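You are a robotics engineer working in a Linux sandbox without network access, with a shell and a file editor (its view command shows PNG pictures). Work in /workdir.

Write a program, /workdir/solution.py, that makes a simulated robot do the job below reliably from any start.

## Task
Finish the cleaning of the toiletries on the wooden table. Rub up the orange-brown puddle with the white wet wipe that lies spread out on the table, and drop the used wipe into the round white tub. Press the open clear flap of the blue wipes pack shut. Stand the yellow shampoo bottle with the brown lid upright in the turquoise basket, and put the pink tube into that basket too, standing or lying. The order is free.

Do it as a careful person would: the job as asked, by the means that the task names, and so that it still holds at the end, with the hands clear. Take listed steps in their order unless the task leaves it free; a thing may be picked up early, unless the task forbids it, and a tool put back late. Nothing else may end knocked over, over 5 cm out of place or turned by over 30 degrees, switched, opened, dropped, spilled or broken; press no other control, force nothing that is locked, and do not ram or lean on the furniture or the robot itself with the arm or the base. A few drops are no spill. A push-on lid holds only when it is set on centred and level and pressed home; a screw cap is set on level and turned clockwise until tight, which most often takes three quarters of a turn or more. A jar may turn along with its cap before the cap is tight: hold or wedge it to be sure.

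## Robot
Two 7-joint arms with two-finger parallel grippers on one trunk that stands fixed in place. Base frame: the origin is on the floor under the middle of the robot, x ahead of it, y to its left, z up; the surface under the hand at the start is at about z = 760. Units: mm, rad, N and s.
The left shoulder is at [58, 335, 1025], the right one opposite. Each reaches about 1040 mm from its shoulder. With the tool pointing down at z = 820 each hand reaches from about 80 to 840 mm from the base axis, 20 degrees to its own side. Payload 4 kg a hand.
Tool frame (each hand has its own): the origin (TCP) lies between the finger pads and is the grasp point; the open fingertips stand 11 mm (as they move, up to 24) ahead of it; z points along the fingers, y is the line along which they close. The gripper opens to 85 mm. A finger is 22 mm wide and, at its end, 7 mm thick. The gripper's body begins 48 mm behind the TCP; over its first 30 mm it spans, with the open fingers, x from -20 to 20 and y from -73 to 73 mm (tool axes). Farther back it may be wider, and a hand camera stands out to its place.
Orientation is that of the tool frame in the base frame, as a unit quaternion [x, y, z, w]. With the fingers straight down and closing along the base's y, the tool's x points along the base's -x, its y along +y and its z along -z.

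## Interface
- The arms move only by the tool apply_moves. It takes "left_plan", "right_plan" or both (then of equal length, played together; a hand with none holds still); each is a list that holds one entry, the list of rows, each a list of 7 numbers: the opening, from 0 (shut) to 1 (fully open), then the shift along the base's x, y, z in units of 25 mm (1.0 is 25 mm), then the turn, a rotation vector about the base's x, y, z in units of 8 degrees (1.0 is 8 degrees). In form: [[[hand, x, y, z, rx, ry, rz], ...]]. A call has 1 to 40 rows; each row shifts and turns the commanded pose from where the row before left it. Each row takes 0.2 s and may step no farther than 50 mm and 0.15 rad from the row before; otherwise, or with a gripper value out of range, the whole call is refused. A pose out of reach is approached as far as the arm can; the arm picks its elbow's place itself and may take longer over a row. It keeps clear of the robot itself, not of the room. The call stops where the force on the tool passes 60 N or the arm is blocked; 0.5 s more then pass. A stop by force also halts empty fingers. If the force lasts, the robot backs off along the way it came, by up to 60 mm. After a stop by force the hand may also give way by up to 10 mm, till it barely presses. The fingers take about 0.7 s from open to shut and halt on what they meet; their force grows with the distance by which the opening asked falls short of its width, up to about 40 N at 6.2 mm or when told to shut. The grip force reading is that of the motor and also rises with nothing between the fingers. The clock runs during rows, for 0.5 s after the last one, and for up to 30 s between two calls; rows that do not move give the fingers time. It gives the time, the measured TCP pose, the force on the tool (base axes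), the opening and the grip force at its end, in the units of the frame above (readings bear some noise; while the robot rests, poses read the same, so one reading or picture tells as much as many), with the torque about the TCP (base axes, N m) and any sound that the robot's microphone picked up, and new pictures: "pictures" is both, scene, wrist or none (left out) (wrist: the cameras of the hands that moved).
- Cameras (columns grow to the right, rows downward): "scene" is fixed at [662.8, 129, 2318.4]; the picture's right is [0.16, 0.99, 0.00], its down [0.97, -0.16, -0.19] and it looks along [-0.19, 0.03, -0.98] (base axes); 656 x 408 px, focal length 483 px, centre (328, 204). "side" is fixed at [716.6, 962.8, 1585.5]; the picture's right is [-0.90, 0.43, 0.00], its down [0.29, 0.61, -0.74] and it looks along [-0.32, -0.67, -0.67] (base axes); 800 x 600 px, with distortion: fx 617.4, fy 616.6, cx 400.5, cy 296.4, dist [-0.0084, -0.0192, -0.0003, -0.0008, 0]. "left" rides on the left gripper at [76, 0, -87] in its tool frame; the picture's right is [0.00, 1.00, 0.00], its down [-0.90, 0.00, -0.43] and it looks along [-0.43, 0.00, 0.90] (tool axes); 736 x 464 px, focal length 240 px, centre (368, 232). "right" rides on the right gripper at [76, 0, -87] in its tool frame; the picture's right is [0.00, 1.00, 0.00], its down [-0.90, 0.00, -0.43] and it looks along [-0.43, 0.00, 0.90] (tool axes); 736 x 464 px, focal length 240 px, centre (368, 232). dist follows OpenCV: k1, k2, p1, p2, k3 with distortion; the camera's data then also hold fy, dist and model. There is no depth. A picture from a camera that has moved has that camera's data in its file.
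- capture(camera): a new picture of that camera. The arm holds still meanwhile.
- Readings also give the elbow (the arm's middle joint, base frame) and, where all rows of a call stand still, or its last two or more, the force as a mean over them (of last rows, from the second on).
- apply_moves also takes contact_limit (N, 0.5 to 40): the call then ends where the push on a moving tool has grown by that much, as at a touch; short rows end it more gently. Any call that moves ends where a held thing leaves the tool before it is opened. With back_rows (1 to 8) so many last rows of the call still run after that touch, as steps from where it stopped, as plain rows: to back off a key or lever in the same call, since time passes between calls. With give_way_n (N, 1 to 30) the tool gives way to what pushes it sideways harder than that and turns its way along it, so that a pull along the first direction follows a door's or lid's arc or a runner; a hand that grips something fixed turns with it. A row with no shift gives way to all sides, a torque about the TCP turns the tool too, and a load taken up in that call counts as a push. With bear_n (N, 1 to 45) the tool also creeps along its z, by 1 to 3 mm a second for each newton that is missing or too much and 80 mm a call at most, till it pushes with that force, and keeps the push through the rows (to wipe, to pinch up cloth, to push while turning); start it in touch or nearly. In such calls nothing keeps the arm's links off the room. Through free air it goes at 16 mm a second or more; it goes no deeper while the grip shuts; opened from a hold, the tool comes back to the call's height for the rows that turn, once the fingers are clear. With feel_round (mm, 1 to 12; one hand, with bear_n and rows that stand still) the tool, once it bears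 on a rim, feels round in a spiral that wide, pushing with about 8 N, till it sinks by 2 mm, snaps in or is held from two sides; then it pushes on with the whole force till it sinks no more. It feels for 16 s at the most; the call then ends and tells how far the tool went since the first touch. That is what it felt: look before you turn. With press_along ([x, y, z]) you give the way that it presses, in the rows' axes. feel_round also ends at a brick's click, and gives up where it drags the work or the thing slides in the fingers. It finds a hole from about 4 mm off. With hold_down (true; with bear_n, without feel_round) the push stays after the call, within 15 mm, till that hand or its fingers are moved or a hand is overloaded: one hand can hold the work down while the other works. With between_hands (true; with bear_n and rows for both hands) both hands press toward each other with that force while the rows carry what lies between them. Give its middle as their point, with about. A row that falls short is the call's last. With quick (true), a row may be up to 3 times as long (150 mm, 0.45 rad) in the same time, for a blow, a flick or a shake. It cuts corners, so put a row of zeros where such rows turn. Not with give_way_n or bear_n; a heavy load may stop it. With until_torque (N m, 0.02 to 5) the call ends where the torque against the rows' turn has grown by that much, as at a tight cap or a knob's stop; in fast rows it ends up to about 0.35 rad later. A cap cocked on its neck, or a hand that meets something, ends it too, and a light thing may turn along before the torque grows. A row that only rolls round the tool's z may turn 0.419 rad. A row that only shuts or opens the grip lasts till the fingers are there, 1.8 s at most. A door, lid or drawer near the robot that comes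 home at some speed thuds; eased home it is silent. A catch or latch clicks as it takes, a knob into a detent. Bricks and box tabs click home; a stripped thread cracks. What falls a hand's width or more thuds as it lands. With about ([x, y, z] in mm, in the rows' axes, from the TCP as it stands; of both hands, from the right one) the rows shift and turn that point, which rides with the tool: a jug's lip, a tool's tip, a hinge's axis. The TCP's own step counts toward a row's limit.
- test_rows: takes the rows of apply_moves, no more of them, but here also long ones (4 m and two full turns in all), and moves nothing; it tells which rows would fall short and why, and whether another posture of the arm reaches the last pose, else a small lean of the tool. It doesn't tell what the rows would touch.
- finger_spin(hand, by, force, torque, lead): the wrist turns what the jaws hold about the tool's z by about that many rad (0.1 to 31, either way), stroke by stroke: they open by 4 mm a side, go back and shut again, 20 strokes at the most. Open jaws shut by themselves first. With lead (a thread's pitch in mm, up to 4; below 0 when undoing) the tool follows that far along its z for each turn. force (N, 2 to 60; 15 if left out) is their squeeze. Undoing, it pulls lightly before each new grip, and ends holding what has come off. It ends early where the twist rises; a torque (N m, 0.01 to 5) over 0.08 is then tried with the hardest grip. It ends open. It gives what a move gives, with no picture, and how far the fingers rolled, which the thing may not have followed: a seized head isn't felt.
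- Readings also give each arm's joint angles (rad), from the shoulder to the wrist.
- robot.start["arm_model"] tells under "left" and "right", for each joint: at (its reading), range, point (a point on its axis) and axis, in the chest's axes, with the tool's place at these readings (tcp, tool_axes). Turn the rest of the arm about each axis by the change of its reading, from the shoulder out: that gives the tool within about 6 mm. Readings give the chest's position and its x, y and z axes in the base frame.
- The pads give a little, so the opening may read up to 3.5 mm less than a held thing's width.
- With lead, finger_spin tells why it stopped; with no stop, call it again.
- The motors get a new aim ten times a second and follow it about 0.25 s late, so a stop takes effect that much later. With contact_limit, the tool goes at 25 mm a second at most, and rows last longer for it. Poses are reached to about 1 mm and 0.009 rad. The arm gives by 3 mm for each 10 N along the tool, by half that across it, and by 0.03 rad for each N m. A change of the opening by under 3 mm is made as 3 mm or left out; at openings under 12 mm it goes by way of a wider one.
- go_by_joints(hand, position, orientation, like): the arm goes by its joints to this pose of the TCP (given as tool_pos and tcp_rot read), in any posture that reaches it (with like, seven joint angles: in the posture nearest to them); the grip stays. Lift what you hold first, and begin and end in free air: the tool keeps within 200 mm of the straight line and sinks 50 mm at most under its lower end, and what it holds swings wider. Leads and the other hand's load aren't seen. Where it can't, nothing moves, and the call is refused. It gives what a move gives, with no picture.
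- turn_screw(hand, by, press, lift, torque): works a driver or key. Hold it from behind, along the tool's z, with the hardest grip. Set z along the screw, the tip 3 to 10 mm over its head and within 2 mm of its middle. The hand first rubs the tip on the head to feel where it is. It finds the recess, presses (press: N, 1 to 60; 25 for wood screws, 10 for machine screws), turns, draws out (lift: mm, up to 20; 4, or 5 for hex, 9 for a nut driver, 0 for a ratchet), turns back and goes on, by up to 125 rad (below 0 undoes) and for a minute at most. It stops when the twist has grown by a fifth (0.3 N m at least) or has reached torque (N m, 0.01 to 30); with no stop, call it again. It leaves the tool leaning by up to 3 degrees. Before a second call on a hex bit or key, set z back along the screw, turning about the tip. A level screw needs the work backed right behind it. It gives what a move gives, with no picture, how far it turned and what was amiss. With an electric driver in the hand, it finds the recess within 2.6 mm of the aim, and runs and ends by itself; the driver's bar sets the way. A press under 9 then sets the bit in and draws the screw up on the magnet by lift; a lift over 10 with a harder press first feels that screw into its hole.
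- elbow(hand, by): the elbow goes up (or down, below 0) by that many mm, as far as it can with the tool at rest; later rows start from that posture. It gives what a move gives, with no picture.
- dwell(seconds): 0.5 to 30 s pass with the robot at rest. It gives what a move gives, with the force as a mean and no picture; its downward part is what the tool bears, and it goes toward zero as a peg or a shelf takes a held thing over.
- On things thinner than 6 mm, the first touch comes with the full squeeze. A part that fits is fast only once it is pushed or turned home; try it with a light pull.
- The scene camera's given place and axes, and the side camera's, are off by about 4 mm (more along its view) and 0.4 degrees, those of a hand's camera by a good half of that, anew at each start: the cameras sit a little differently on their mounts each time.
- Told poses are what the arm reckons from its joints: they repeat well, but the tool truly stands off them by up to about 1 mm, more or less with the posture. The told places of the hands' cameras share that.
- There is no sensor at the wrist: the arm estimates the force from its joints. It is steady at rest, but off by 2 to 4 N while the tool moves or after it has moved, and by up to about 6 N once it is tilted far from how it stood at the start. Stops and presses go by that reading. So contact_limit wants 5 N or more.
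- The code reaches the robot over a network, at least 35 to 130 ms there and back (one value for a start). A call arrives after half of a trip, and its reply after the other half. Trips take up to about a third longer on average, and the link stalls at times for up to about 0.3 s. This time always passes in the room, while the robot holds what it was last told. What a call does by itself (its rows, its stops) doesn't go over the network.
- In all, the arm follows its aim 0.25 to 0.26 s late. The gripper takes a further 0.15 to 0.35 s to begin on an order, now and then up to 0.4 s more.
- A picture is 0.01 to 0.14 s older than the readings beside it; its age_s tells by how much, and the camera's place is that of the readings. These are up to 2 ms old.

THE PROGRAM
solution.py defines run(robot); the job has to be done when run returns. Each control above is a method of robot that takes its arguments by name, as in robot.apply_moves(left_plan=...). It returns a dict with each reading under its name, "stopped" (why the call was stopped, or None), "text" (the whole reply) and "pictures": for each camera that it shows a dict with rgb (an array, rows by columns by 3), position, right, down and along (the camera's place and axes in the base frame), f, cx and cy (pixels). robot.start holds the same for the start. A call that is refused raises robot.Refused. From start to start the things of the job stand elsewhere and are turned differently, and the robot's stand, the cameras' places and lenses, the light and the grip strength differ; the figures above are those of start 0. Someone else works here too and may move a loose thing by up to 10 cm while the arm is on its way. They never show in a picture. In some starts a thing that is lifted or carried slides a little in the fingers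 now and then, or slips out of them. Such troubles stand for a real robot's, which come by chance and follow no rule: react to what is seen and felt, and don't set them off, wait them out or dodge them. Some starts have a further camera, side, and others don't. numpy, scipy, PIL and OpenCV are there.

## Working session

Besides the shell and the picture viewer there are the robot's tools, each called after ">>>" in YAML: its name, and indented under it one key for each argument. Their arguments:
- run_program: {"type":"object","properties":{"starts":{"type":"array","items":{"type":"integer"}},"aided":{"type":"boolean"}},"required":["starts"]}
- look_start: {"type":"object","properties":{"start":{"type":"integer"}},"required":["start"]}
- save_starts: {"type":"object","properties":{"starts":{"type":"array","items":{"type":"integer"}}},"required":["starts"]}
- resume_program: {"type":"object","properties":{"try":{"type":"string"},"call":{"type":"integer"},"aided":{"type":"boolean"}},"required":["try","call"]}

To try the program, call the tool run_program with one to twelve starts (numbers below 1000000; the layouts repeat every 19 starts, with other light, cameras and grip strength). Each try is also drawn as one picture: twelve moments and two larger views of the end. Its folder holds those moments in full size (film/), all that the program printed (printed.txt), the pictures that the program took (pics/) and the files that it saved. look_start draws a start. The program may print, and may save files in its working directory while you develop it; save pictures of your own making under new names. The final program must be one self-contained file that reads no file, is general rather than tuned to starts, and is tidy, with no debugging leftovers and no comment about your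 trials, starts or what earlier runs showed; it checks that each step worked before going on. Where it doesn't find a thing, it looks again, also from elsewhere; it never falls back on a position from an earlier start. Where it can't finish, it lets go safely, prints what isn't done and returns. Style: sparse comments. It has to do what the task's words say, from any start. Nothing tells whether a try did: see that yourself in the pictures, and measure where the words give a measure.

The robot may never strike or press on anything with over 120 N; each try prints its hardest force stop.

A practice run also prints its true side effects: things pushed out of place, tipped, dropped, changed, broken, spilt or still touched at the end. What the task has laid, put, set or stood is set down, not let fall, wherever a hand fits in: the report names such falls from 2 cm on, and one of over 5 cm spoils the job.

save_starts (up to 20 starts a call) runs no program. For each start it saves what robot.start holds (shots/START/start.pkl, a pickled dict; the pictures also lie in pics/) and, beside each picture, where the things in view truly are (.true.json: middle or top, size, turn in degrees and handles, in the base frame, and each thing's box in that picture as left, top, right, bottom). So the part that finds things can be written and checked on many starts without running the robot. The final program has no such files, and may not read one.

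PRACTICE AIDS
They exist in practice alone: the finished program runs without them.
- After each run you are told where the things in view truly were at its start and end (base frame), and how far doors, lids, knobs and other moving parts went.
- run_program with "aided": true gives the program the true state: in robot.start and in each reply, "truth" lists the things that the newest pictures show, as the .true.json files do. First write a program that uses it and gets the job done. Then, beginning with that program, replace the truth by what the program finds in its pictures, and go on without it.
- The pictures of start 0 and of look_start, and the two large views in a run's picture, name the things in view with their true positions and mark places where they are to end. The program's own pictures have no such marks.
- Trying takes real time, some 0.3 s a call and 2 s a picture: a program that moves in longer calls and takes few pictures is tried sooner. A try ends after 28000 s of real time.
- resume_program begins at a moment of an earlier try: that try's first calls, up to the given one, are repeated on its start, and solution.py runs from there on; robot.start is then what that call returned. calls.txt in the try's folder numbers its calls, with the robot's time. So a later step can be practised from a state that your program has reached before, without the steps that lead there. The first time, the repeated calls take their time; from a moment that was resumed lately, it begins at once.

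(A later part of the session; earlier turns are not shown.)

View /tmp/m.png

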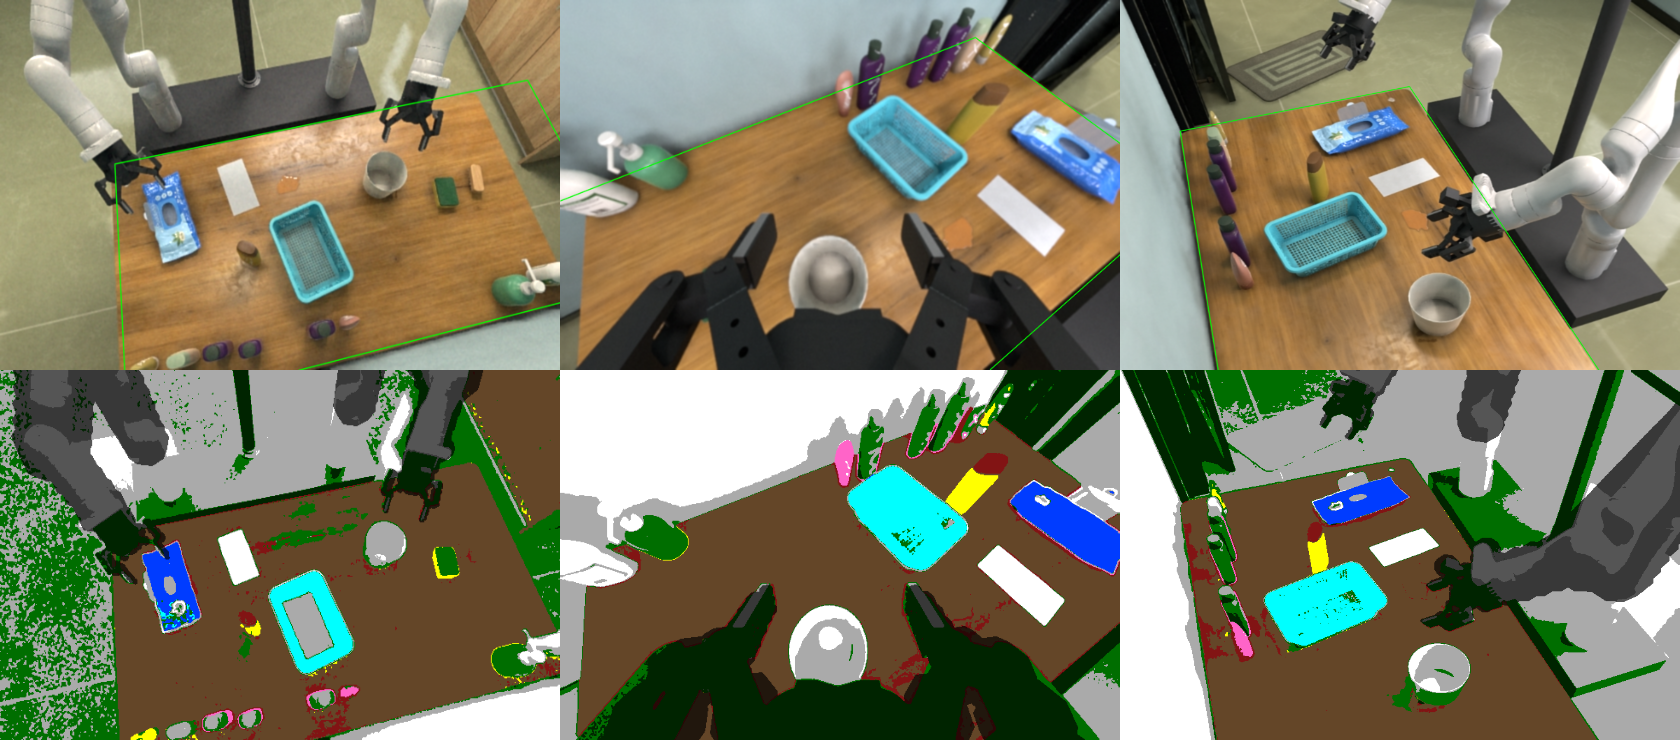

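```bash
cd /workdir && wc -l src/*.py && cat src/a_head.py src/b_see.py
```

```text
  190 src/a_head.py
  305 src/b_see.py
  150 src/c_arm.py
  157 src/d_plan.py
  173 src/e_cell.py
  329 src/f_steps.py
 1304 total
"""Tidy the toiletries: tube and shampoo into the basket, flap shut, puddle wiped, wipe binned."""
from collections import namedtuple
from contextlib import suppress
from dataclasses import dataclass
from functools import partial

import cv2
import numpy as np
from scipy import ndimage, optimize
from scipy.spatial import ConvexHull, cKDTree
from scipy.spatial.transform import Rotation

TABLE = 760.0
UP = np.array([0.0, 0.0, 1.0])
DOWNWARD = np.diag([1.0, -1.0, -1.0])
SIDE = {"left": 1, "right": -1}
FULL_OPENING = 85.0
WRIST_LENGTH, FOREARM, UPPER_ARM = 309.5, 314.4, 420.8


# ---------------------------------------------------------------- geometry

def spin(axis, degrees):
    return Rotation.from_rotvec(np.radians(degrees) * np.asarray(axis, float)).as_matrix()


def heading(vector):
    return np.degrees(np.arctan2(vector[1], vector[0]))


def wrap(degrees):
    return (degrees + 180) % 360 - 180


def unit(vector):
    return vector / np.linalg.norm(vector)


def grid(xs, ys, zs, step):
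    return np.stack(np.meshgrid(*(np.arange(*span, step, dtype=float) for span in (xs, ys, zs)), indexing="ij"), -1)


BALL = np.array([unit(ray) for ray in grid((-1, 2), (-1, 2), (-1, 2), 1).reshape(-1, 3) if ray.any()]) * 1.08


@dataclass
class Pose:
    p: np.ndarray
    R: np.ndarray

    def __matmul__(self, other):
        return Pose(self.p + self.R @ other.p, self.R @ other.R)

    def inverse(self):
        return Pose(-self.R.T @ self.p, self.R.T)

    def apply(self, points):
        return np.asarray(points, float) @ self.R.T + self.p

    def shifted(self, by):
        return Pose(self.p + by, self.R)

    def backed(self, distance):
        return self.shifted(-distance * self.R[:, 2])

    def at_height(self, z):
        return self.shifted((z - self.p[2]) * UP)


def standing(x, y, yaw, z=TABLE):
    return Pose(np.array([x, y, z], float), spin(UP, yaw))


def tool_pose(point, azimuth, tilt=0.0):
    """Fingers down, camera toward the azimuth, fingertips leaning that way by the tilt."""
    return Pose(np.array(point, float), spin(UP, azimuth) @ spin([0, -1, 0], tilt) @ DOWNWARD)


def twist(R):
    """The azimuth of a tool orientation."""
    return np.degrees(np.arctan2(R[1, 0] + R[0, 1], R[0, 0] - R[1, 1]))


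def lean(R):
    """What is left of a tool orientation without its azimuth, as a rotation vector."""
    return Rotation.from_matrix(spin(UP, -twist(R)) @ R @ DOWNWARD).as_rotvec()


def angle_between(a, b):
    return np.degrees(np.arccos(np.clip((np.trace(a.T @ b) - 1) / 2, -1, 1)))


class Shape:
    """A body lofted through rounded sections (height, half width, half depth), foot at the origin."""

    def __init__(self, sections, squareness):
        self.sections = np.array(sections, float)
        self.squareness = squareness
        self.height = self.sections[-1, 0]
        self.outline = np.vstack([self.ring(z, 28) for z in self.sections[:, 0]])
        self.hull = self.outline[ConvexHull(self.outline).vertices]
        self.middle = np.array([0, 0, self.height / 2])
        count = int(1.6 * self.sections[:, 1:].sum(1).max())
        self.skin = np.vstack([self.ring(z, count) for z in np.linspace(0, self.height, int(self.height / 4))])

    def half_size(self, z):
        return np.array([np.interp(z, self.sections[:, 0], self.sections[:, k]) for k in (1, 2)])

    def ring(self, z, count):
        angle = np.linspace(0, 2 * np.pi, count, endpoint=False)
        ray = np.column_stack([np.cos(angle), np.sin(angle)])
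        ray /= np.linalg.norm(ray, self.squareness, axis=1, keepdims=True)
        return np.column_stack([ray * self.half_size(z), np.full(count, z)])


SHAPES = {
    "bottle": Shape([(0, 30, 15.5), (4, 33, 17.5), (100, 34.5, 18), (139, 32, 17), (168, 27.5, 15.5)], 2.7),
    "tube": Shape([(0, 15, 15), (22, 17, 17), (70, 26.5, 17), (103, 29.5, 12), (123, 22, 7), (135, 7, 2)], 2.0),
    "lotion": Shape([(0, 31, 18), (120, 34, 20), (140, 31, 19), (150, 17, 17), (181, 17, 17)], 3.0),
    "basket": Shape([(0, 107, 68), (70, 122, 83), (72, 131, 92), (80, 131, 92)], 9.0),
    "tub": Shape([(0, 50, 50), (105, 65.5, 65.5)], 2.0),
    "pack": Shape([(0, 120, 52), (18, 136, 63), (36, 85, 48)], 9.0),
}
LID_FROM = 139
LYING = {"bottle": 90, "tube": 93}
HINGE, TAB = np.array([0, -28, 37.0]), 65
OPEN_FLAP = grid((-48, 49), (0, 70), (0, 1), 6).reshape(-1, 3) @ spin([1, 0, 0], 120).T
BASKET_FLOOR = 4.0
BASKET_INSIDE = Shape([(0, 103, 64), (80, 120, 81)], 9.0)


def upright(pose):
    return pose.R[2, 2] > 0.98


def lying(name, yaw, side=1):
    return spin(UP, yaw) @ spin([side, 0, 0], LYING[name])


def resting(name, R, point):
    """The pose of this orientation in which a thing rests on the point's level, its middle over the point."""
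    shape = SHAPES[name]
    return Pose(point - [*R[:2] @ shape.middle, (shape.hull @ R[2]).min()], R)


def tip_length(opening):
    """How far the fingertips stand ahead of the TCP."""
    return np.sqrt(57.15 ** 2 - (opening / 2 - 4.9) ** 2) - 32.6


def hand_spheres(opening):
    """The gripper, its camera and the wrist as rows of x, y, z, radius in the tool frame."""
    tip, half = tip_length(opening), opening / 2
    knuckle, elbow = np.array([half + 20, tip - 50]), np.array([57, -60 - 0.26 * opening])
    finger = [(x, half + 4, tip - 4, 4) for x in (-7, 0, 7)]
    finger += [(x, half + 6.5, tip - back, 6.5) for x in (-5, 5) for back in (12, 21, 30, 38)]
    finger += [(x, half + 8, tip - 46, 9) for x in (-9, 9)]
    finger += [(x, half / 2 + 8, tip - 66, 9) for x in (-10, 10)]
    finger += [(x, *(knuckle + k * (elbow - knuckle)), 10) for x in (-6, 6) for k in (0, 0.33, 0.67, 1)]
    finger += [(0, 6, -67, 20), (0, 22, -82, 22), (62, 24, -160, 24), (-42, 6, -92, 17)]
    finger = np.array(finger, float)
    body = [(80, 0, -96, 21), (55, 0, -115, 14), (62, 0, -160, 24), (0, 0, -125, 44)]
    body += [(0, 0, -back, 48) for back in range(160, 320, 30)]
    return np.vstack([finger, finger * [1, -1, 1, 1], body])


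class Room:
    """Clearance from a cloud of surface points and from the table top."""
    FAR = 40.0

    def __init__(self, clouds):
        self.tree = cKDTree(np.vstack(clouds))

    def gap(self, poses, spheres, floor=None):
        points = np.vstack([pose.apply(spheres[:, :3]) for pose in poses])
        radii = np.tile(spheres[:, 3], len(poses))
        distance = self.tree.query(points, distance_upper_bound=self.FAR + radii.max())[0]
        if floor is not None:
            distance = np.minimum(distance, points[:, 2] - floor)
        return min(self.FAR, (distance - radii).min())


def as_spheres(points):
    return np.column_stack([points, np.zeros(len(points))])


def line(start, end, spacing=12.0):
    count = 1 + int(np.ceil(np.linalg.norm(end.p - start.p) / spacing))
    return [start.shifted(k * (end.p - start.p)) for k in np.linspace(0, 1, count)]



# ---------------------------------------------------------------- seeing

WOOD = np.array([130, 95, 53], np.float32) / 255
COLOURS = {  # boxes of hue, saturation and value, once a picture is balanced on the table's wood
    "wood": [((22, 39), (0.40, 2.00), (0.15, 2.00))],
    "sheen": [((25, 41), (0.20, 0.45), (0.50, 2.00))],
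    "yellow": [((39, 78), (0.48, 2.00), (0.10, 2.00))],
    "faded yellow": [((43, 100), (0.20, 2.00), (0.15, 2.00))],
    "brown": [((15, 34), (0.35, 0.72), (0.12, 0.33)), ((17, 30), (0.25, 0.72), (0.12, 0.55))],
    "pink": [((-15, 22), (0.17, 0.60), (0.16, 2.00))],
    "faded pink": [((-20, 28), (0.08, 0.30), (0.22, 2.00))],
    "purple": [((-85, -20), (0.30, 2.00), (0.06, 2.00))],
    "turquoise": [((165, 198), (0.33, 2.00), (0.13, 2.00))],
    "blue": [((198, 240), (0.25, 2.00), (0.20, 2.00))],
    "pale": [((-99, 299), (-1.0, 0.27), (0.20, 2.00))],
    "white": [((-99, 299), (-1.0, 0.20), (0.52, 2.00))],
    "dark": [((-99, 299), (-1.0, 2.00), (-1.0, 0.14))],
}


def to_hsv(rgb):
    hsv = cv2.cvtColor(rgb.astype(np.float32), cv2.COLOR_RGB2HSV)
    hsv[..., 0] = (hsv[..., 0] + 95) % 360 - 95
    hsv[..., 1] *= np.maximum(1, hsv[..., 2] / 0.55)  # glare adds white but leaves the chroma
    return hsv


class View:
    """A picture with its camera, its colours balanced and the robot's own body marked."""

    def __init__(self, picture, body, wood=None):
        self.camera = picture
        self.position = np.array(picture["position"], float)
        self.axes = np.array([picture[k] for k in ("right", "down", "along")], float)
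        self.focal = np.array([picture["f"], picture.get("fy", picture["f"])], float)
        self.centre = np.array([picture["cx"], picture["cy"]], float) - 0.5
        rgb = np.asarray(picture["rgb"], np.uint8)[..., :3]
        if picture.get("dist") is not None:
            matrix = np.array([[self.focal[0], 0, self.centre[0]], [0, self.focal[1], self.centre[1]], [0, 0, 1]])
            rgb = cv2.undistort(rgb, matrix, np.array(picture["dist"], float))
        self.rgb = cv2.GaussianBlur(rgb.astype(np.float32) / 255, (0, 0), 0.8)
        self.wood = self.wood_colour() if wood is None else wood
        self.rgb *= WOOD / self.wood
        self.hsv = to_hsv(self.rgb)
        self.memory = {}
        self.hidden = self.colour("dark") > 0.5
        self.hidden |= self.covered(*(ball[:3] + ball[3] * BALL for ball in body if self.depth(ball[:3]) > ball[3] + 8))
        self.on_table = np.ones_like(self.hidden)
        self.in_basket = self.basket_wall = np.zeros_like(self.hidden)

    def mark_table(self, extent):
        self.on_table = self.covered(table_cells(*extent, 10).reshape(-1, 3))

    def mark_basket(self, pose):
        """Colours fade in the basket's light, and its near wall hides what is behind it."""
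        self.in_basket = self.covered(pose.apply(SHAPES["basket"].hull))
        self.basket_wall = self.in_basket & ~self.covered(pose.apply(BASKET_INSIDE.ring(80, 28)))

    def depth(self, points):
        return (points - self.position) @ self.axes[2]

    def project(self, points):
        local = (points - self.position) @ self.axes.T
        return local[..., :2] / np.maximum(local[..., 2:], 5) * self.focal + self.centre

    def silhouette(self, points):
        """The convex outline of the points that are in front of the camera."""
        pixels = self.project(points[self.depth(points) > 5]).astype(np.float32)
        return cv2.convexHull(pixels)[:, 0] if len(pixels) else np.float32([[-9, -9]])

    def sample(self, image, points, outside=0.0):
        pixels = self.project(points)
        return ndimage.map_coordinates(np.asarray(image, np.float32), [pixels[..., 1], pixels[..., 0]], order=1, cval=outside)

    def wood_colour(self):
        points = grid((250, 900), (-450, 650), (TABLE, TABLE + 1), 8).reshape(-1, 1, 3)
        rgb = np.stack([self.sample(self.rgb[..., k], points) for k in range(3)], -1)
        hue, saturation, value = to_hsv(rgb)[:, 0].T
        return np.median(rgb[(abs(hue - 33) < 17) & (saturation > 0.3) & (value > 0.15), 0], 0)

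    def colour(self, name):
        """How well each pixel fits a colour, from 0 to 1."""
        if name not in self.memory:
            margins = [(np.minimum(self.hsv - box[:, 0], box[:, 1] - self.hsv) / np.float32([4, 0.08, 0.05])).min(2)
                       for box in np.float32(COLOURS[name])]
            self.memory[name] = np.clip(0.5 + np.max(margins, 0), 0, 1)
        return self.memory[name]

    def evidence(self, colour):
        """Per pixel, from -1 (surely something else) through 0 (cannot tell) to 1 (a thing of this colour)."""
        if (colour, "evidence") not in self.memory:
            plain, telling = self.colour(colour), ~self.hidden
            if f"faded {colour}" in COLOURS:
                plain = np.maximum(plain, self.colour(f"faded {colour}") * self.in_basket)
                telling = telling & ~self.basket_wall
            if colour in ("pale", "white", "brown"):
                good = plain * telling * (self.on_table | (colour == "brown"))
            else:
                good = cv2.morphologyEx(plain, cv2.MORPH_CLOSE, cv2.getStructuringElement(cv2.MORPH_ELLIPSE, (5, 5)))
                good = np.maximum(good, ndimage.binary_erosion(ndimage.binary_fill_holes(good > 0.5)))
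            against = (0.4 + 0.6 * self.colour("wood")) * (1 - np.maximum(good, plain)) * telling
            self.memory[colour, "evidence"] = (good - against).astype(np.float32)
        return self.memory[colour, "evidence"]

    def total(self, colour, points):
        """The evidence for a colour summed over the silhouette of the points, and the area that is in view."""
        if (colour, "sums") not in self.memory:
            layers = np.dstack([self.evidence(colour), self.evidence(colour) != 0])
            self.memory[colour, "sums"] = np.pad(layers.cumsum(1, np.float32), ((0, 1), (1, 1), (0, 0)), "edge")
        sums, (height, width) = self.memory[colour, "sums"], self.hidden.shape
        outline = self.silhouette(points)
        outline = np.roll(outline, -outline[:, 1].argmin(), 0)
        lowest = outline[:, 1].argmax()
        top, bottom = max(outline[0, 1], 0), min(outline[lowest, 1], height - 1)
        if bottom <= top:
            return np.zeros(2)
        rows = top + (np.arange(48) + 0.5) * (bottom - top) / 48
        sides = outline[:lowest + 1], np.vstack([outline[:1], outline[:lowest - 1:-1]])
        columns = np.sort(np.clip([np.interp(rows, *side.T[::-1]) + 0.5 for side in sides], 0, width), 0)
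        r, c = rows.astype(int), columns.astype(int)
        down, across = (rows - r)[:, None], (columns - c)[..., None]
        values = sum(share * ((1 - across) * sums[row, c] + across * sums[row, c + 1])
                     for row, share in ((r, 1 - down), (r + 1, down)))
        return (values[1] - values[0]).mean(0) * (bottom - top)

    def covered(self, *bodies, grow=0):
        """The pixels within the silhouettes of these convex bodies."""
        mask = np.zeros(self.hidden.shape, np.uint8)
        for points in bodies:
            cv2.fillConvexPoly(mask, np.int32(np.round(self.silhouette(points))), 1)
        return cv2.dilate(mask, np.ones((2 * grow + 1,) * 2)) > 0


def table_cells(xs, ys, step):
    return grid(xs, ys, (TABLE, TABLE + 1), step)[:, :, 0]


def agreed(views, colour, cells, known=()):
    """How well each cell fits a colour, over the views in which nothing known hides it."""
    fits, shown = 0, 0
    for view in views:
        clear = ~(view.hidden | view.covered(*known, grow=1))
        fits += view.sample(view.colour(colour) * clear, cells)
        shown += view.sample(clear, cells)
    return fits / np.maximum(shown, 1)


def largest_patch(mask):
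    labels, count = ndimage.label(mask)
    return labels == 1 + np.bincount(labels.ravel())[1:].argmax() if count else mask


def find_table(views):
    """The table top as its lowest and highest x and y."""
    cells = table_cells((100, 1200), (-800, 1100), 4)
    top = largest_patch(agreed(views, "wood", cells) > 0.45)
    extent = []
    for axis in (0, 1):
        along = np.ma.masked_array(cells[..., axis], ~top)
        extent.append((np.percentile(along.min(axis).compressed(), 40), np.percentile(along.max(axis).compressed(), 60)))
    return np.array(extent)


LOOKS = {"bottle": "yellow", "tube": "pink", "lotion": "purple", "basket": "turquoise", "tub": "pale", "pack": "blue"}
BODY = Shape([s for s in SHAPES["bottle"].sections if s[0] <= LID_FROM], SHAPES["bottle"].squareness).hull
LID = Shape([s for s in SHAPES["bottle"].sections if s[0] >= LID_FROM], SHAPES["bottle"].squareness).hull


def support(name, pose, views):
    """How many pixels speak for a thing being at this pose, and how many could."""
    whole = pose.apply(SHAPES[name].hull)
    if name != "bottle":
        return sum(view.total(LOOKS[name], whole) for view in views)
    lid, total = pose.apply(LID), 0
    for view in views:
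        if (view.position - pose.p) @ pose.R[:, 2] > LID_FROM:
            total += view.total("yellow", whole) - view.total("yellow", lid)
        else:
            total += view.total("yellow", pose.apply(BODY))
        total += 0.3 * view.total("brown", lid)
    return total


def merit(name, views, pose):
    return support(name, pose, views)[0]


def trust(name, views, pose):
    score, area = support(name, pose, views)
    return score / (area + 60)


def fit(name, pose, views, shifts, turns, pivot=None, reach=6.0):
    """Shift and turn a pose along the given axes till it fits the views best."""
    pivot = pose.apply(SHAPES[name].middle) if pivot is None else pivot

    def moved(values):
        R = Rotation.from_rotvec(np.radians(values[len(shifts):] @ turns)).as_matrix()
        return Pose(pivot + R @ (pose.p - pivot) + values[:len(shifts)] @ shifts, R @ pose.R)

    count = len(shifts) + len(turns)
    options = dict(initial_simplex=reach * np.eye(count + 1, count, -1), xatol=0.25, fatol=np.inf)
    best = optimize.minimize(
        lambda values: -merit(name, views, moved(values)), np.zeros(count), method="Nelder-Mead", options=options)
    return moved(best.x)


def likely_places(name, views, area, count):
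    tops = {"bottle": (LID_FROM, 35), "tube": (125, 35)}.get(name, (SHAPES[name].height,))
    places = []
    for top in tops:
        cells = grid(*area, (TABLE + 12, TABLE + top), 10)
        votes = np.mean([sum(view.sample(view.evidence(LOOKS[name]), layer) for view in views) for layer in np.moveaxis(cells, 2, 0)], 0)
        votes = ndimage.gaussian_filter(np.maximum(votes, 0), SHAPES[name].sections[:, 2].max() / 14)
        peaks = np.argwhere((votes == ndimage.maximum_filter(votes, 7)) & (votes > 0.4 * votes.max()) & (votes > 0.05))
        places += [cells[i, j, 0] for i, j in sorted(peaks, key=lambda peak: -votes[tuple(peak)])[:count]]
    return places


def locate(name, views, area, floor=lambda point: TABLE):
    """The resting pose of a thing that fits the views best, and the share of its pixels that bear it out."""
    plane = np.eye(3)[:2], np.eye(3)[2:]
    score = partial(merit, name, views)
    points = [np.array([*place[:2], floor(place)]) for place in likely_places(name, views, area, 3)]
    if not points:
        return None, 0.0
    stances = [[spin(UP, yaw) for yaw in range(0, 1 if name == "tub" else 180, 30)]]
    if name in LYING:
        stances += [[lying(name, yaw + half_turn) for yaw in range(0, 180, 20)] for half_turn in (0, 180)]
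    fits = []
    for turns in stances:
        guesses = sorted((resting(name, R, point) for point in points for R in turns), key=score, reverse=True)
        fits += [fit(name, guess, views, *plane, reach=12) for guess in guesses[:3]]
    pose = fit(name, max(fits, key=score), views, *plane, reach=4)
    if name in LYING:
        free = np.eye(3), np.eye(3)
        leaning = fit(name, fit(name, pose, views, *free, reach=12), views, *free)
        if leaning.R[:, 2] @ pose.R[:, 2] < 0.985 and score(leaning) > 1.15 * score(pose):
            pose = leaning
    return pose, trust(name, views, pose)


def find_clutter(views, extent, known):
    """Surface points of whatever else stands on the table, and of the wall behind it."""
    cells = table_cells(*(extent + [15, -15]), 5)
    levels = np.arange(8, 200, 5)
    bare, filled = np.zeros((2, *cells.shape[:2], 8), np.float32)
    for view in views:
        wood = view.colour("wood") > 0.5
        other = ~wood & (view.colour("sheen") < 0.5)
        telling = ~(view.hidden | view.covered(*known, grow=2))
        for counts, pixels in ((bare, ndimage.binary_erosion(wood) & telling), (filled, other & telling)):
            counts += np.dstack([view.sample(pixels, cells + level * UP) for level in levels[:16:2]])
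    layers = np.cumprod((bare < 0.5) & (filled > 1.5), axis=2).sum(2)
    layers = ndimage.grey_dilation(ndimage.grey_opening(layers, 2), 3)
    solid = levels <= np.select([layers == 8, layers >= 3], [np.inf, 10 * layers], 0)[..., None]
    i, j, k = np.nonzero(solid & ~ndimage.binary_erosion(solid))
    wall = grid(extent[0, 1] + [3, 4], extent[1], (TABLE, TABLE + 600), 8)
    return np.vstack([cells[i, j] + levels[k, None] * UP, wall.reshape(-1, 3)])


def find_wipe(views, area, known, crumpled):
    """The points of the table that the wipe covers."""
    colour, height, least = ("pale", 8, 900) if crumpled else ("white", 1, 5000)
    cells = table_cells(*area, 3)
    fits = agreed(views, colour, cells + height * UP, known)
    patch = cells[largest_patch(ndimage.binary_opening(fits > 0.55, iterations=2))]
    return patch if len(patch) * 9 > least else None


def stain_map(views, cells, known):
    """How much more orange than the wood around it each cell is."""
    total, shown = 0, 0
    for view in views:
        red, green, blue = np.log(view.rgb + 0.02).transpose(2, 0, 1)
        matt = blue - green < np.log(WOOD[2] / WOOD[1]) + 0.16
        bare = (view.colour("wood") > 0.5) & matt & ~(view.hidden | view.covered(*known, grow=3))
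        weight = view.sample(ndimage.binary_erosion(bare), cells)
        if weight.sum() > 100:
            orange = view.sample(1.08 * red - 1.2 * green + 0.2 * blue, cells)
            orange = np.where(weight > 0.5, orange - np.median(orange[weight > 0.5]), 0)
            around = (cv2.medianBlur(np.uint8(np.clip(128 + 600 * orange, 0, 255)), 61) - 128.0) / 600
            weight *= view.focal[0] / np.linalg.norm(cells - view.position, axis=2) / 0.4
            total, shown = total + weight * (orange - around), shown + weight
    return ndimage.gaussian_filter(total / np.maximum(shown, 1) * np.ones(cells.shape[:2]), 1)


def find_puddle(views, extent, known):
    """The points of the table that the puddle covers."""
    cells = table_cells(*extent, 3)
    stain = stain_map(views, cells, known)
    broad = ndimage.grey_opening(stain, 7)
    if broad.max() < 0.045:
        return None
    labels = ndimage.label(ndimage.binary_opening(stain > 0.45 * broad.max(), iterations=2))[0]
    return cells[labels == labels.flat[broad.argmax()]]


def face_pack(pose, views):
    """The pack's pose with x toward its light end, which puts the hinge on the right."""
    ends = [pose.apply(grid((x - 20, x + 20), (-30, 30), (28, 29), 5).reshape(-1, 3)) for x in (85, -85)]
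    depth = [np.mean([view.sample(view.hsv[..., 1], end, np.nan) for view in views], 1) for end in ends]
    return pose if np.nansum(depth[0] - depth[1]) < 0 else Pose(pose.p, pose.R @ spin(UP, 180))
```

```bash
cd /workdir && cat src/c_arm.py src/d_plan.py
```

```text
# ---------------------------------------------------------------- the arms

class Trouble(Exception):
    """A step did not go as planned; it is tried again after a new look."""


class Arm:
    def __init__(self, robot, state, name):
        self.robot, self.state, self.name = robot, state, name
        self.side = SIDE[name]
        self.shoulder = np.add(state["chest position"], state["arm_model"][name]["point"][1])
        self.asked = FULL_OPENING
        self.missed = []
        self.clicked = False

    def reading(self, what):
        return self.state[f"{self.name}_{what}"]

    @property
    def pose(self):
        return Pose(np.array(self.reading("tool_pos"), float), Rotation.from_quat(self.reading("tcp_rot")).as_matrix())

    def spheres(self):
        """The whole arm as rows of x, y, z, radius in the base frame."""
        hand = hand_spheres(min(FULL_OPENING, self.reading("opening")))
        joints = np.array([self.shoulder, self.reading("elbow"), self.pose.backed(WRIST_LENGTH).p])
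        links = np.vstack([np.linspace(a, b, 12) for a, b in zip(joints, joints[1:])])
        return np.vstack([np.column_stack([self.pose.apply(hand[:, :3]), hand[:, 3]]),
                          np.column_stack([links, np.full(len(links), 66)])])

    def azimuth(self, pose):
        """The tool's azimuth, unwrapped so that the last joint stays within its range."""
        centre = heading(pose.backed(WRIST_LENGTH).p - self.shoulder)
        return centre + wrap(twist(pose.R) - centre)

    def strain(self, pose):
        """Zero for an easy pose, one and more where the arm cannot be counted on to reach it."""
        reach = pose.backed(WRIST_LENGTH).p - self.shoulder
        span = np.linalg.norm(reach)
        if not 270 < span < UPPER_ARM + FOREARM - 8:
            return 9.0
        along = reach / span
        dip = np.arccos((span ** 2 + FOREARM ** 2 - UPPER_ARM ** 2) / (2 * span * FOREARM))
        forearm = np.cos(dip) * along - np.sin(dip) * unit(UP - along[2] * along)
        bend = np.arccos(forearm @ pose.R[:, 2])
        roll = abs(wrap(twist(pose.R) - heading(reach)))
        return max(0.0, (span - 670) / 55, (330 - span) / 60, (0.5 - bend) / 0.8, (bend - 1.6) / 0.4, (roll - 100) / 55)

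    def reaches(self, point):
        return self.strain(tool_pose(point, heading(point - self.shoulder))) < 1

    def distrust(self, pose):
        """A cost for poses like those that this arm has failed to reach."""
        return sum(2 * np.exp(-(angle_between(pose.R, miss.R) / 25) ** 2 - (np.linalg.norm(pose.p - miss.p) / 200) ** 2)
                   for miss in self.missed)

    def path(self, goals, step=40.0, turn=0.13, start=None):
        """Poses, one per row, through the goals."""
        here = start or self.pose
        poses, azimuth = [here], self.azimuth(here)
        for goal in goals:
            first, last, goal_azimuth = lean(here.R), lean(goal.R), self.azimuth(goal)
            if angle_between(here.R, goal.R) < 10:
                goal_azimuth = azimuth + wrap(goal_azimuth - azimuth)
            angle = np.hypot(np.radians(goal_azimuth - azimuth), np.linalg.norm(last - first))
            count = max(1, int(np.ceil(max(np.linalg.norm(goal.p - here.p) / step, angle / turn))))
            for k in np.linspace(0, 1, count + 1)[1:]:
                leaning = Rotation.from_rotvec(first + k * (last - first)).as_matrix()
                R = spin(UP, azimuth + k * (goal_azimuth - azimuth)) @ leaning @ DOWNWARD
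                poses.append(Pose(here.p + k * (goal.p - here.p), R))
            here, azimuth = goal, goal_azimuth
        return poses

    def rows(self, poses):
        rows = []
        for a, b in zip(poses, poses[1:]):
            turn = np.degrees(Rotation.from_matrix(b.R @ a.R.T).as_rotvec())
            rows.append([self.asked / FULL_OPENING, *((b.p - a.p) / 25).tolist(), *(turn / 8).tolist()])
        return rows

    def still(self, count):
        return [[self.asked / FULL_OPENING] + [0.0] * 6 for _ in range(count)]

    def play(self, rows, **options):
        for first in range(0, len(rows), 40):
            reply = self.robot.apply_moves(**{f"{self.name}_plan": [rows[first:first + 40]]}, **options)
            self.state.update(reply)
            self.clicked |= any("heard" in line and "click" in line for line in reply["text"].splitlines())
            if reply["stopped"]:
                break
        return reply

    def move(self, *goals, step=40.0, turn=0.13, **options):
        """Go through the goals; returns why the move was stopped, if it was."""
        return self.play(self.rows(self.path(goals, step, turn)), **options)["stopped"]

    def go(self, *goals, step=40.0, turn=0.13, within=3.0):
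        """A move through free air that has to arrive."""
        for _ in range(3):
            stopped = self.move(*goals, step=step, turn=turn)
            if stopped:
                raise Trouble(f"the {self.name} arm was stopped: {stopped}")
            goals = goals[-1:]
            if np.linalg.norm(goals[0].p - self.pose.p) < within and angle_between(goals[0].R, self.pose.R) < within * 0.6:
                return
        self.missed.append(goals[0])
        raise Trouble(f"the {self.name} arm did not reach its goal")

    def touch_down(self, expected, beyond):
        """Lower the tool till it touches; a stop well above the expected height is felt for again."""
        for _ in range(3):
            before = self.pose.p[2]
            stopped = self.move(expected.shifted(-beyond * UP), step=4, contact_limit=6)
            if not stopped or self.pose.p[2] < expected.p[2] + 4 or before - self.pose.p[2] < 4:
                break
        return bool(stopped)

    def holds(self, thickness=0.6):
        return self.asked == 0 and self.reading("opening") >= thickness

    def grip(self, opening):
        self.asked = float(np.clip(opening, 0, FULL_OPENING))
        self.play(self.still(1))

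    def lift_elbow(self):
        reach = self.pose.backed(WRIST_LENGTH).p - self.shoulder
        span = np.linalg.norm(reach)
        rise = np.arccos(np.clip((span ** 2 + UPPER_ARM ** 2 - FOREARM ** 2) / (2 * span * UPPER_ARM), -1, 1))
        highest = self.shoulder[2] + UPPER_ARM * np.sin(rise + np.arcsin(reach[2] / span))
        sag = highest - self.reading("elbow")[2]
        if sag > 15:
            self.state.update(self.robot.elbow(hand=self.name, by=float(min(sag - 3, 400))))

    def is_twisted(self):
        joints = self.reading("joint angles")
        return abs(joints[2]) > 1.2 or abs(joints[4]) > 1.8

    def swing_to(self, pose):
        """By the joints, into the plain elbow-up posture; for high poses and an empty hand."""
        toward = np.radians(heading(pose.backed(WRIST_LENGTH).p - self.shoulder))
        roll = np.radians(self.azimuth(pose)) - toward
        like = [-self.side * toward, 0.3, 0.0, 1.7, 0.0, 0.9, -self.side * roll]
        try:
            self.state.update(self.robot.go_by_joints(
                hand=self.name, position=pose.p.tolist(), orientation=Rotation.from_matrix(pose.R).as_quat().tolist(),
                like=[float(angle) for angle in like]))
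        except self.robot.Refused:
            self.move(pose)



# ---------------------------------------------------------------- planning

GRIP_HEIGHTS = {"bottle": (110, 122, 95), "tube": (95, 80, 65)}
FALLEN_GRIP_HEIGHTS = {"bottle": (95, 75, 110, 50), "tube": (80, 65, 95, 45, 14)}
GRIP_ASKEW = {"bottle": (0, -12, 12), "tube": (0, -10, 10, -20, 20, -28, 28, -36, 36)}
GRIP_ASKEW_COST = {"bottle": 20, "tube": 50}
HOVER = 75.0
OVER_RIM = 125.0


@dataclass
class Grasp:
    arm: Arm
    name: str
    approach: Pose  # the tool in the frame of the thing, before the jaws shut
    held: Pose  # the same once the jaws have squared the thing up
    width: float
    opening: float
    cost: float


def crowding(gap, wanted, least):
    return np.inf if gap < least else (max(0.0, wanted - gap) / (wanted - least)) ** 2


def camera_below(tool):
    return max(0.0, -tool.R[2, 0])


def work_strain(arm, tool):
    return max(map(arm.strain, (tool, tool.backed(HOVER), tool.shifted(OVER_RIM * UP))))


def grip_frames(name, fallen):
    heights, widest = (FALLEN_GRIP_HEIGHTS[name], 135) if fallen else (GRIP_HEIGHTS[name], 75)
    for askew in GRIP_ASKEW[name]:
        for flat, base in ((True, 90), (True, 270), (False, 0), (False, 180)):
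            if not flat and abs(askew) > 20:
                continue
            for roll in np.arange(-widest, widest + 1, 7.5):
                square = spin(UP, base - 90) @ spin([0, 1, 0], roll) @ np.diag([-1.0, 1.0, -1.0])
                turned = spin(UP, askew) @ square
                for rank, height in enumerate(heights):
                    cost = 0.15 * rank + (0 if flat else 0.8) + abs(askew) / GRIP_ASKEW_COST[name]
                    back = 8 if name == "bottle" else 2
                    held = Pose(height * UP, square if flat else turned)
                    yield Pose(height * UP, turned).backed(back), held.backed(back), cost


def find_grasps(arms, name, pose, room):
    """Clear and reachable grasps of a thing, best first."""
    shape = SHAPES[name]
    itself = Room([pose.apply(shape.skin)])
    found = []
    for approach, held, cost in grip_frames(name, not upright(pose)):
        tool = pose @ approach
        if tool.R[2, 2] > -0.33 or abs(tool.R[2, 1]) > 0.6 or camera_below(tool) > 0.65:
            continue
        width = np.ptp(shape.ring(held.p[2], 28) @ held.R[:, 1])
        raised = max(0.0, TABLE + 2 + tip_length(width) * -tool.R[2, 2] + 11 * abs(tool.R[2, 0]) - tool.p[2])
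        tool, approach, held = tool.shifted(raised * UP), *(p.shifted(raised * pose.R[2]) for p in (approach, held))
        strains = [work_strain(arm, tool) for arm in arms]
        if min(strains) >= 1:
            continue
        way_in = line(tool.backed(HOVER), tool)
        near = shape.skin[abs(shape.skin[:, 2] - approach.p[2]) < 25]
        opening = min(FULL_OPENING, np.ptp(near @ approach.R[:, 1]) + 22)
        hand = hand_spheres(opening)
        cost += crowding(itself.gap(way_in, hand), 8, 3)
        if np.isfinite(cost):
            cost += 3 * crowding(room.gap(way_in, hand), 22, 4)
        if np.isfinite(cost) and room.gap([tool], hand_spheres(width), TABLE) > 0.5:
            cost += 0.5 * (1 + tool.R[2, 2]) + 3 * tool.R[2, 1] ** 2 + 2 * camera_below(tool)
            found += [Grasp(arm, name, approach, held, width, opening, cost + strain ** 2 + arm.distrust(tool))
                      for arm, strain in zip(arms, strains) if strain < 1]
    return sorted(found, key=lambda grasp: grasp.cost)


def find_place(grasp, places, room, start, limit=np.inf):
    """The cost and pose of the best of the places (pose, cost) for a thing held in this grasp."""
    shape, arm = SHAPES[grasp.name], grasp.arm
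    options = []
    for pose, cost in places:
        tool = pose @ grasp.held
        if tool.R[2, 2] < -0.15 and camera_below(tool) < 0.72 and arm.strain(tool) < 1:
            strain = work_strain(arm, tool)
            swing = abs(arm.azimuth(tool) - arm.azimuth(start))
            if strain < 1:
                options.append((cost + strain ** 2 + swing / 600 + arm.distrust(tool), pose))
    best = limit, None
    body, hand = as_spheres(shape.outline), hand_spheres(min(grasp.opening, grasp.width + 20))
    for cost, pose in sorted(options, key=lambda option: option[0]):
        if cost >= best[0]:
            break
        tool = pose @ grasp.held
        above = tool.shifted(OVER_RIM * UP)
        cost += 3 * crowding(room.gap(line(pose, pose.shifted(100 * UP), 25), body), 30, 9)
        if cost < best[0]:
            sweep = line(tool, above, 20) + line(tool, tool.backed(HOVER), 20)
            cost += 3 * crowding(room.gap(sweep, hand, TABLE - 10), 24, 6)
        if cost < best[0] and max(map(arm.strain, arm.path([above], 80, 0.3, start.at_height(above.p[2]))[1:])) < 1.1:
            best = cost, pose
    return best


def plan_transfer(arms, name, pose, places, room):
    """The cheapest pair of a grasp and a place, if there is any."""
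    best, chosen, tried = np.inf, None, 0
    for grasp in find_grasps(arms, name, pose, room):
        tried += chosen is not None
        if grasp.cost >= best or tried > 25:
            break
        cost, place = find_place(grasp, places, room, pose @ grasp.approach, best - grasp.cost)
        if place is not None:
            best, chosen = grasp.cost + cost, (grasp, place)
    return chosen


def best_stance(arms, points, azimuths, room, opening, rise, wanted=25):
    """The arm and tool orientation that serve all these TCP points with most ease and room."""
    hand, options = hand_spheres(opening), []
    for azimuth in azimuths:
        for tilt in (0, 15, -15, 30):
            tools = [tool_pose(point, azimuth, tilt) for point in points]
            sweep = [pose for tool in tools for pose in line(tool, tool.shifted(rise * UP), 20)]
            cost = 3 * crowding(room.gap(sweep, hand), wanted, 2) + abs(tilt) / 10
            for arm in arms:
                strain = max(map(arm.strain, sweep))
                swing = abs(arm.azimuth(tools[0]) - arm.azimuth(arm.pose)) / 900
                if strain < 1 and np.isfinite(cost):
                    options.append((cost + strain ** 2 + swing + arm.distrust(tools[0]), arm, tools[0].R))
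    if not options:
        raise Trouble("no room for the hand")
    return min(options, key=lambda option: option[0])[1:]


def route(arm, goal, room, spheres, margin=25.0):
    """Waypoints to a goal: straight if that is clear, else over the top, as low as is clear."""
    here = arm.pose
    wanted = min(margin, room.gap([here, goal], spheres, TABLE - 25) - 1)
    low = max(here.p[2], goal.p[2])
    choices = [[goal]] + [[here.at_height(z), goal.at_height(z), goal] for z in np.arange(low, low + 260, 15)]
    best = -np.inf, None
    for waypoints in choices:
        gap = room.gap(arm.path(waypoints, 15, 0.08), spheres, TABLE - 25)
        if len(waypoints) > 1:
            crossing = room.gap(arm.path(waypoints[1:2], 15, 0.08, waypoints[0]), spheres, TABLE - 25)
            gap = min(gap, crossing - (margin - wanted))
        if gap >= wanted:
            return waypoints
        if gap > best[0]:
            best = gap, waypoints
    if best[0] < min(3.0, wanted - 3):
        raise Trouble("no clear way for the hand")
    return best[1]
```

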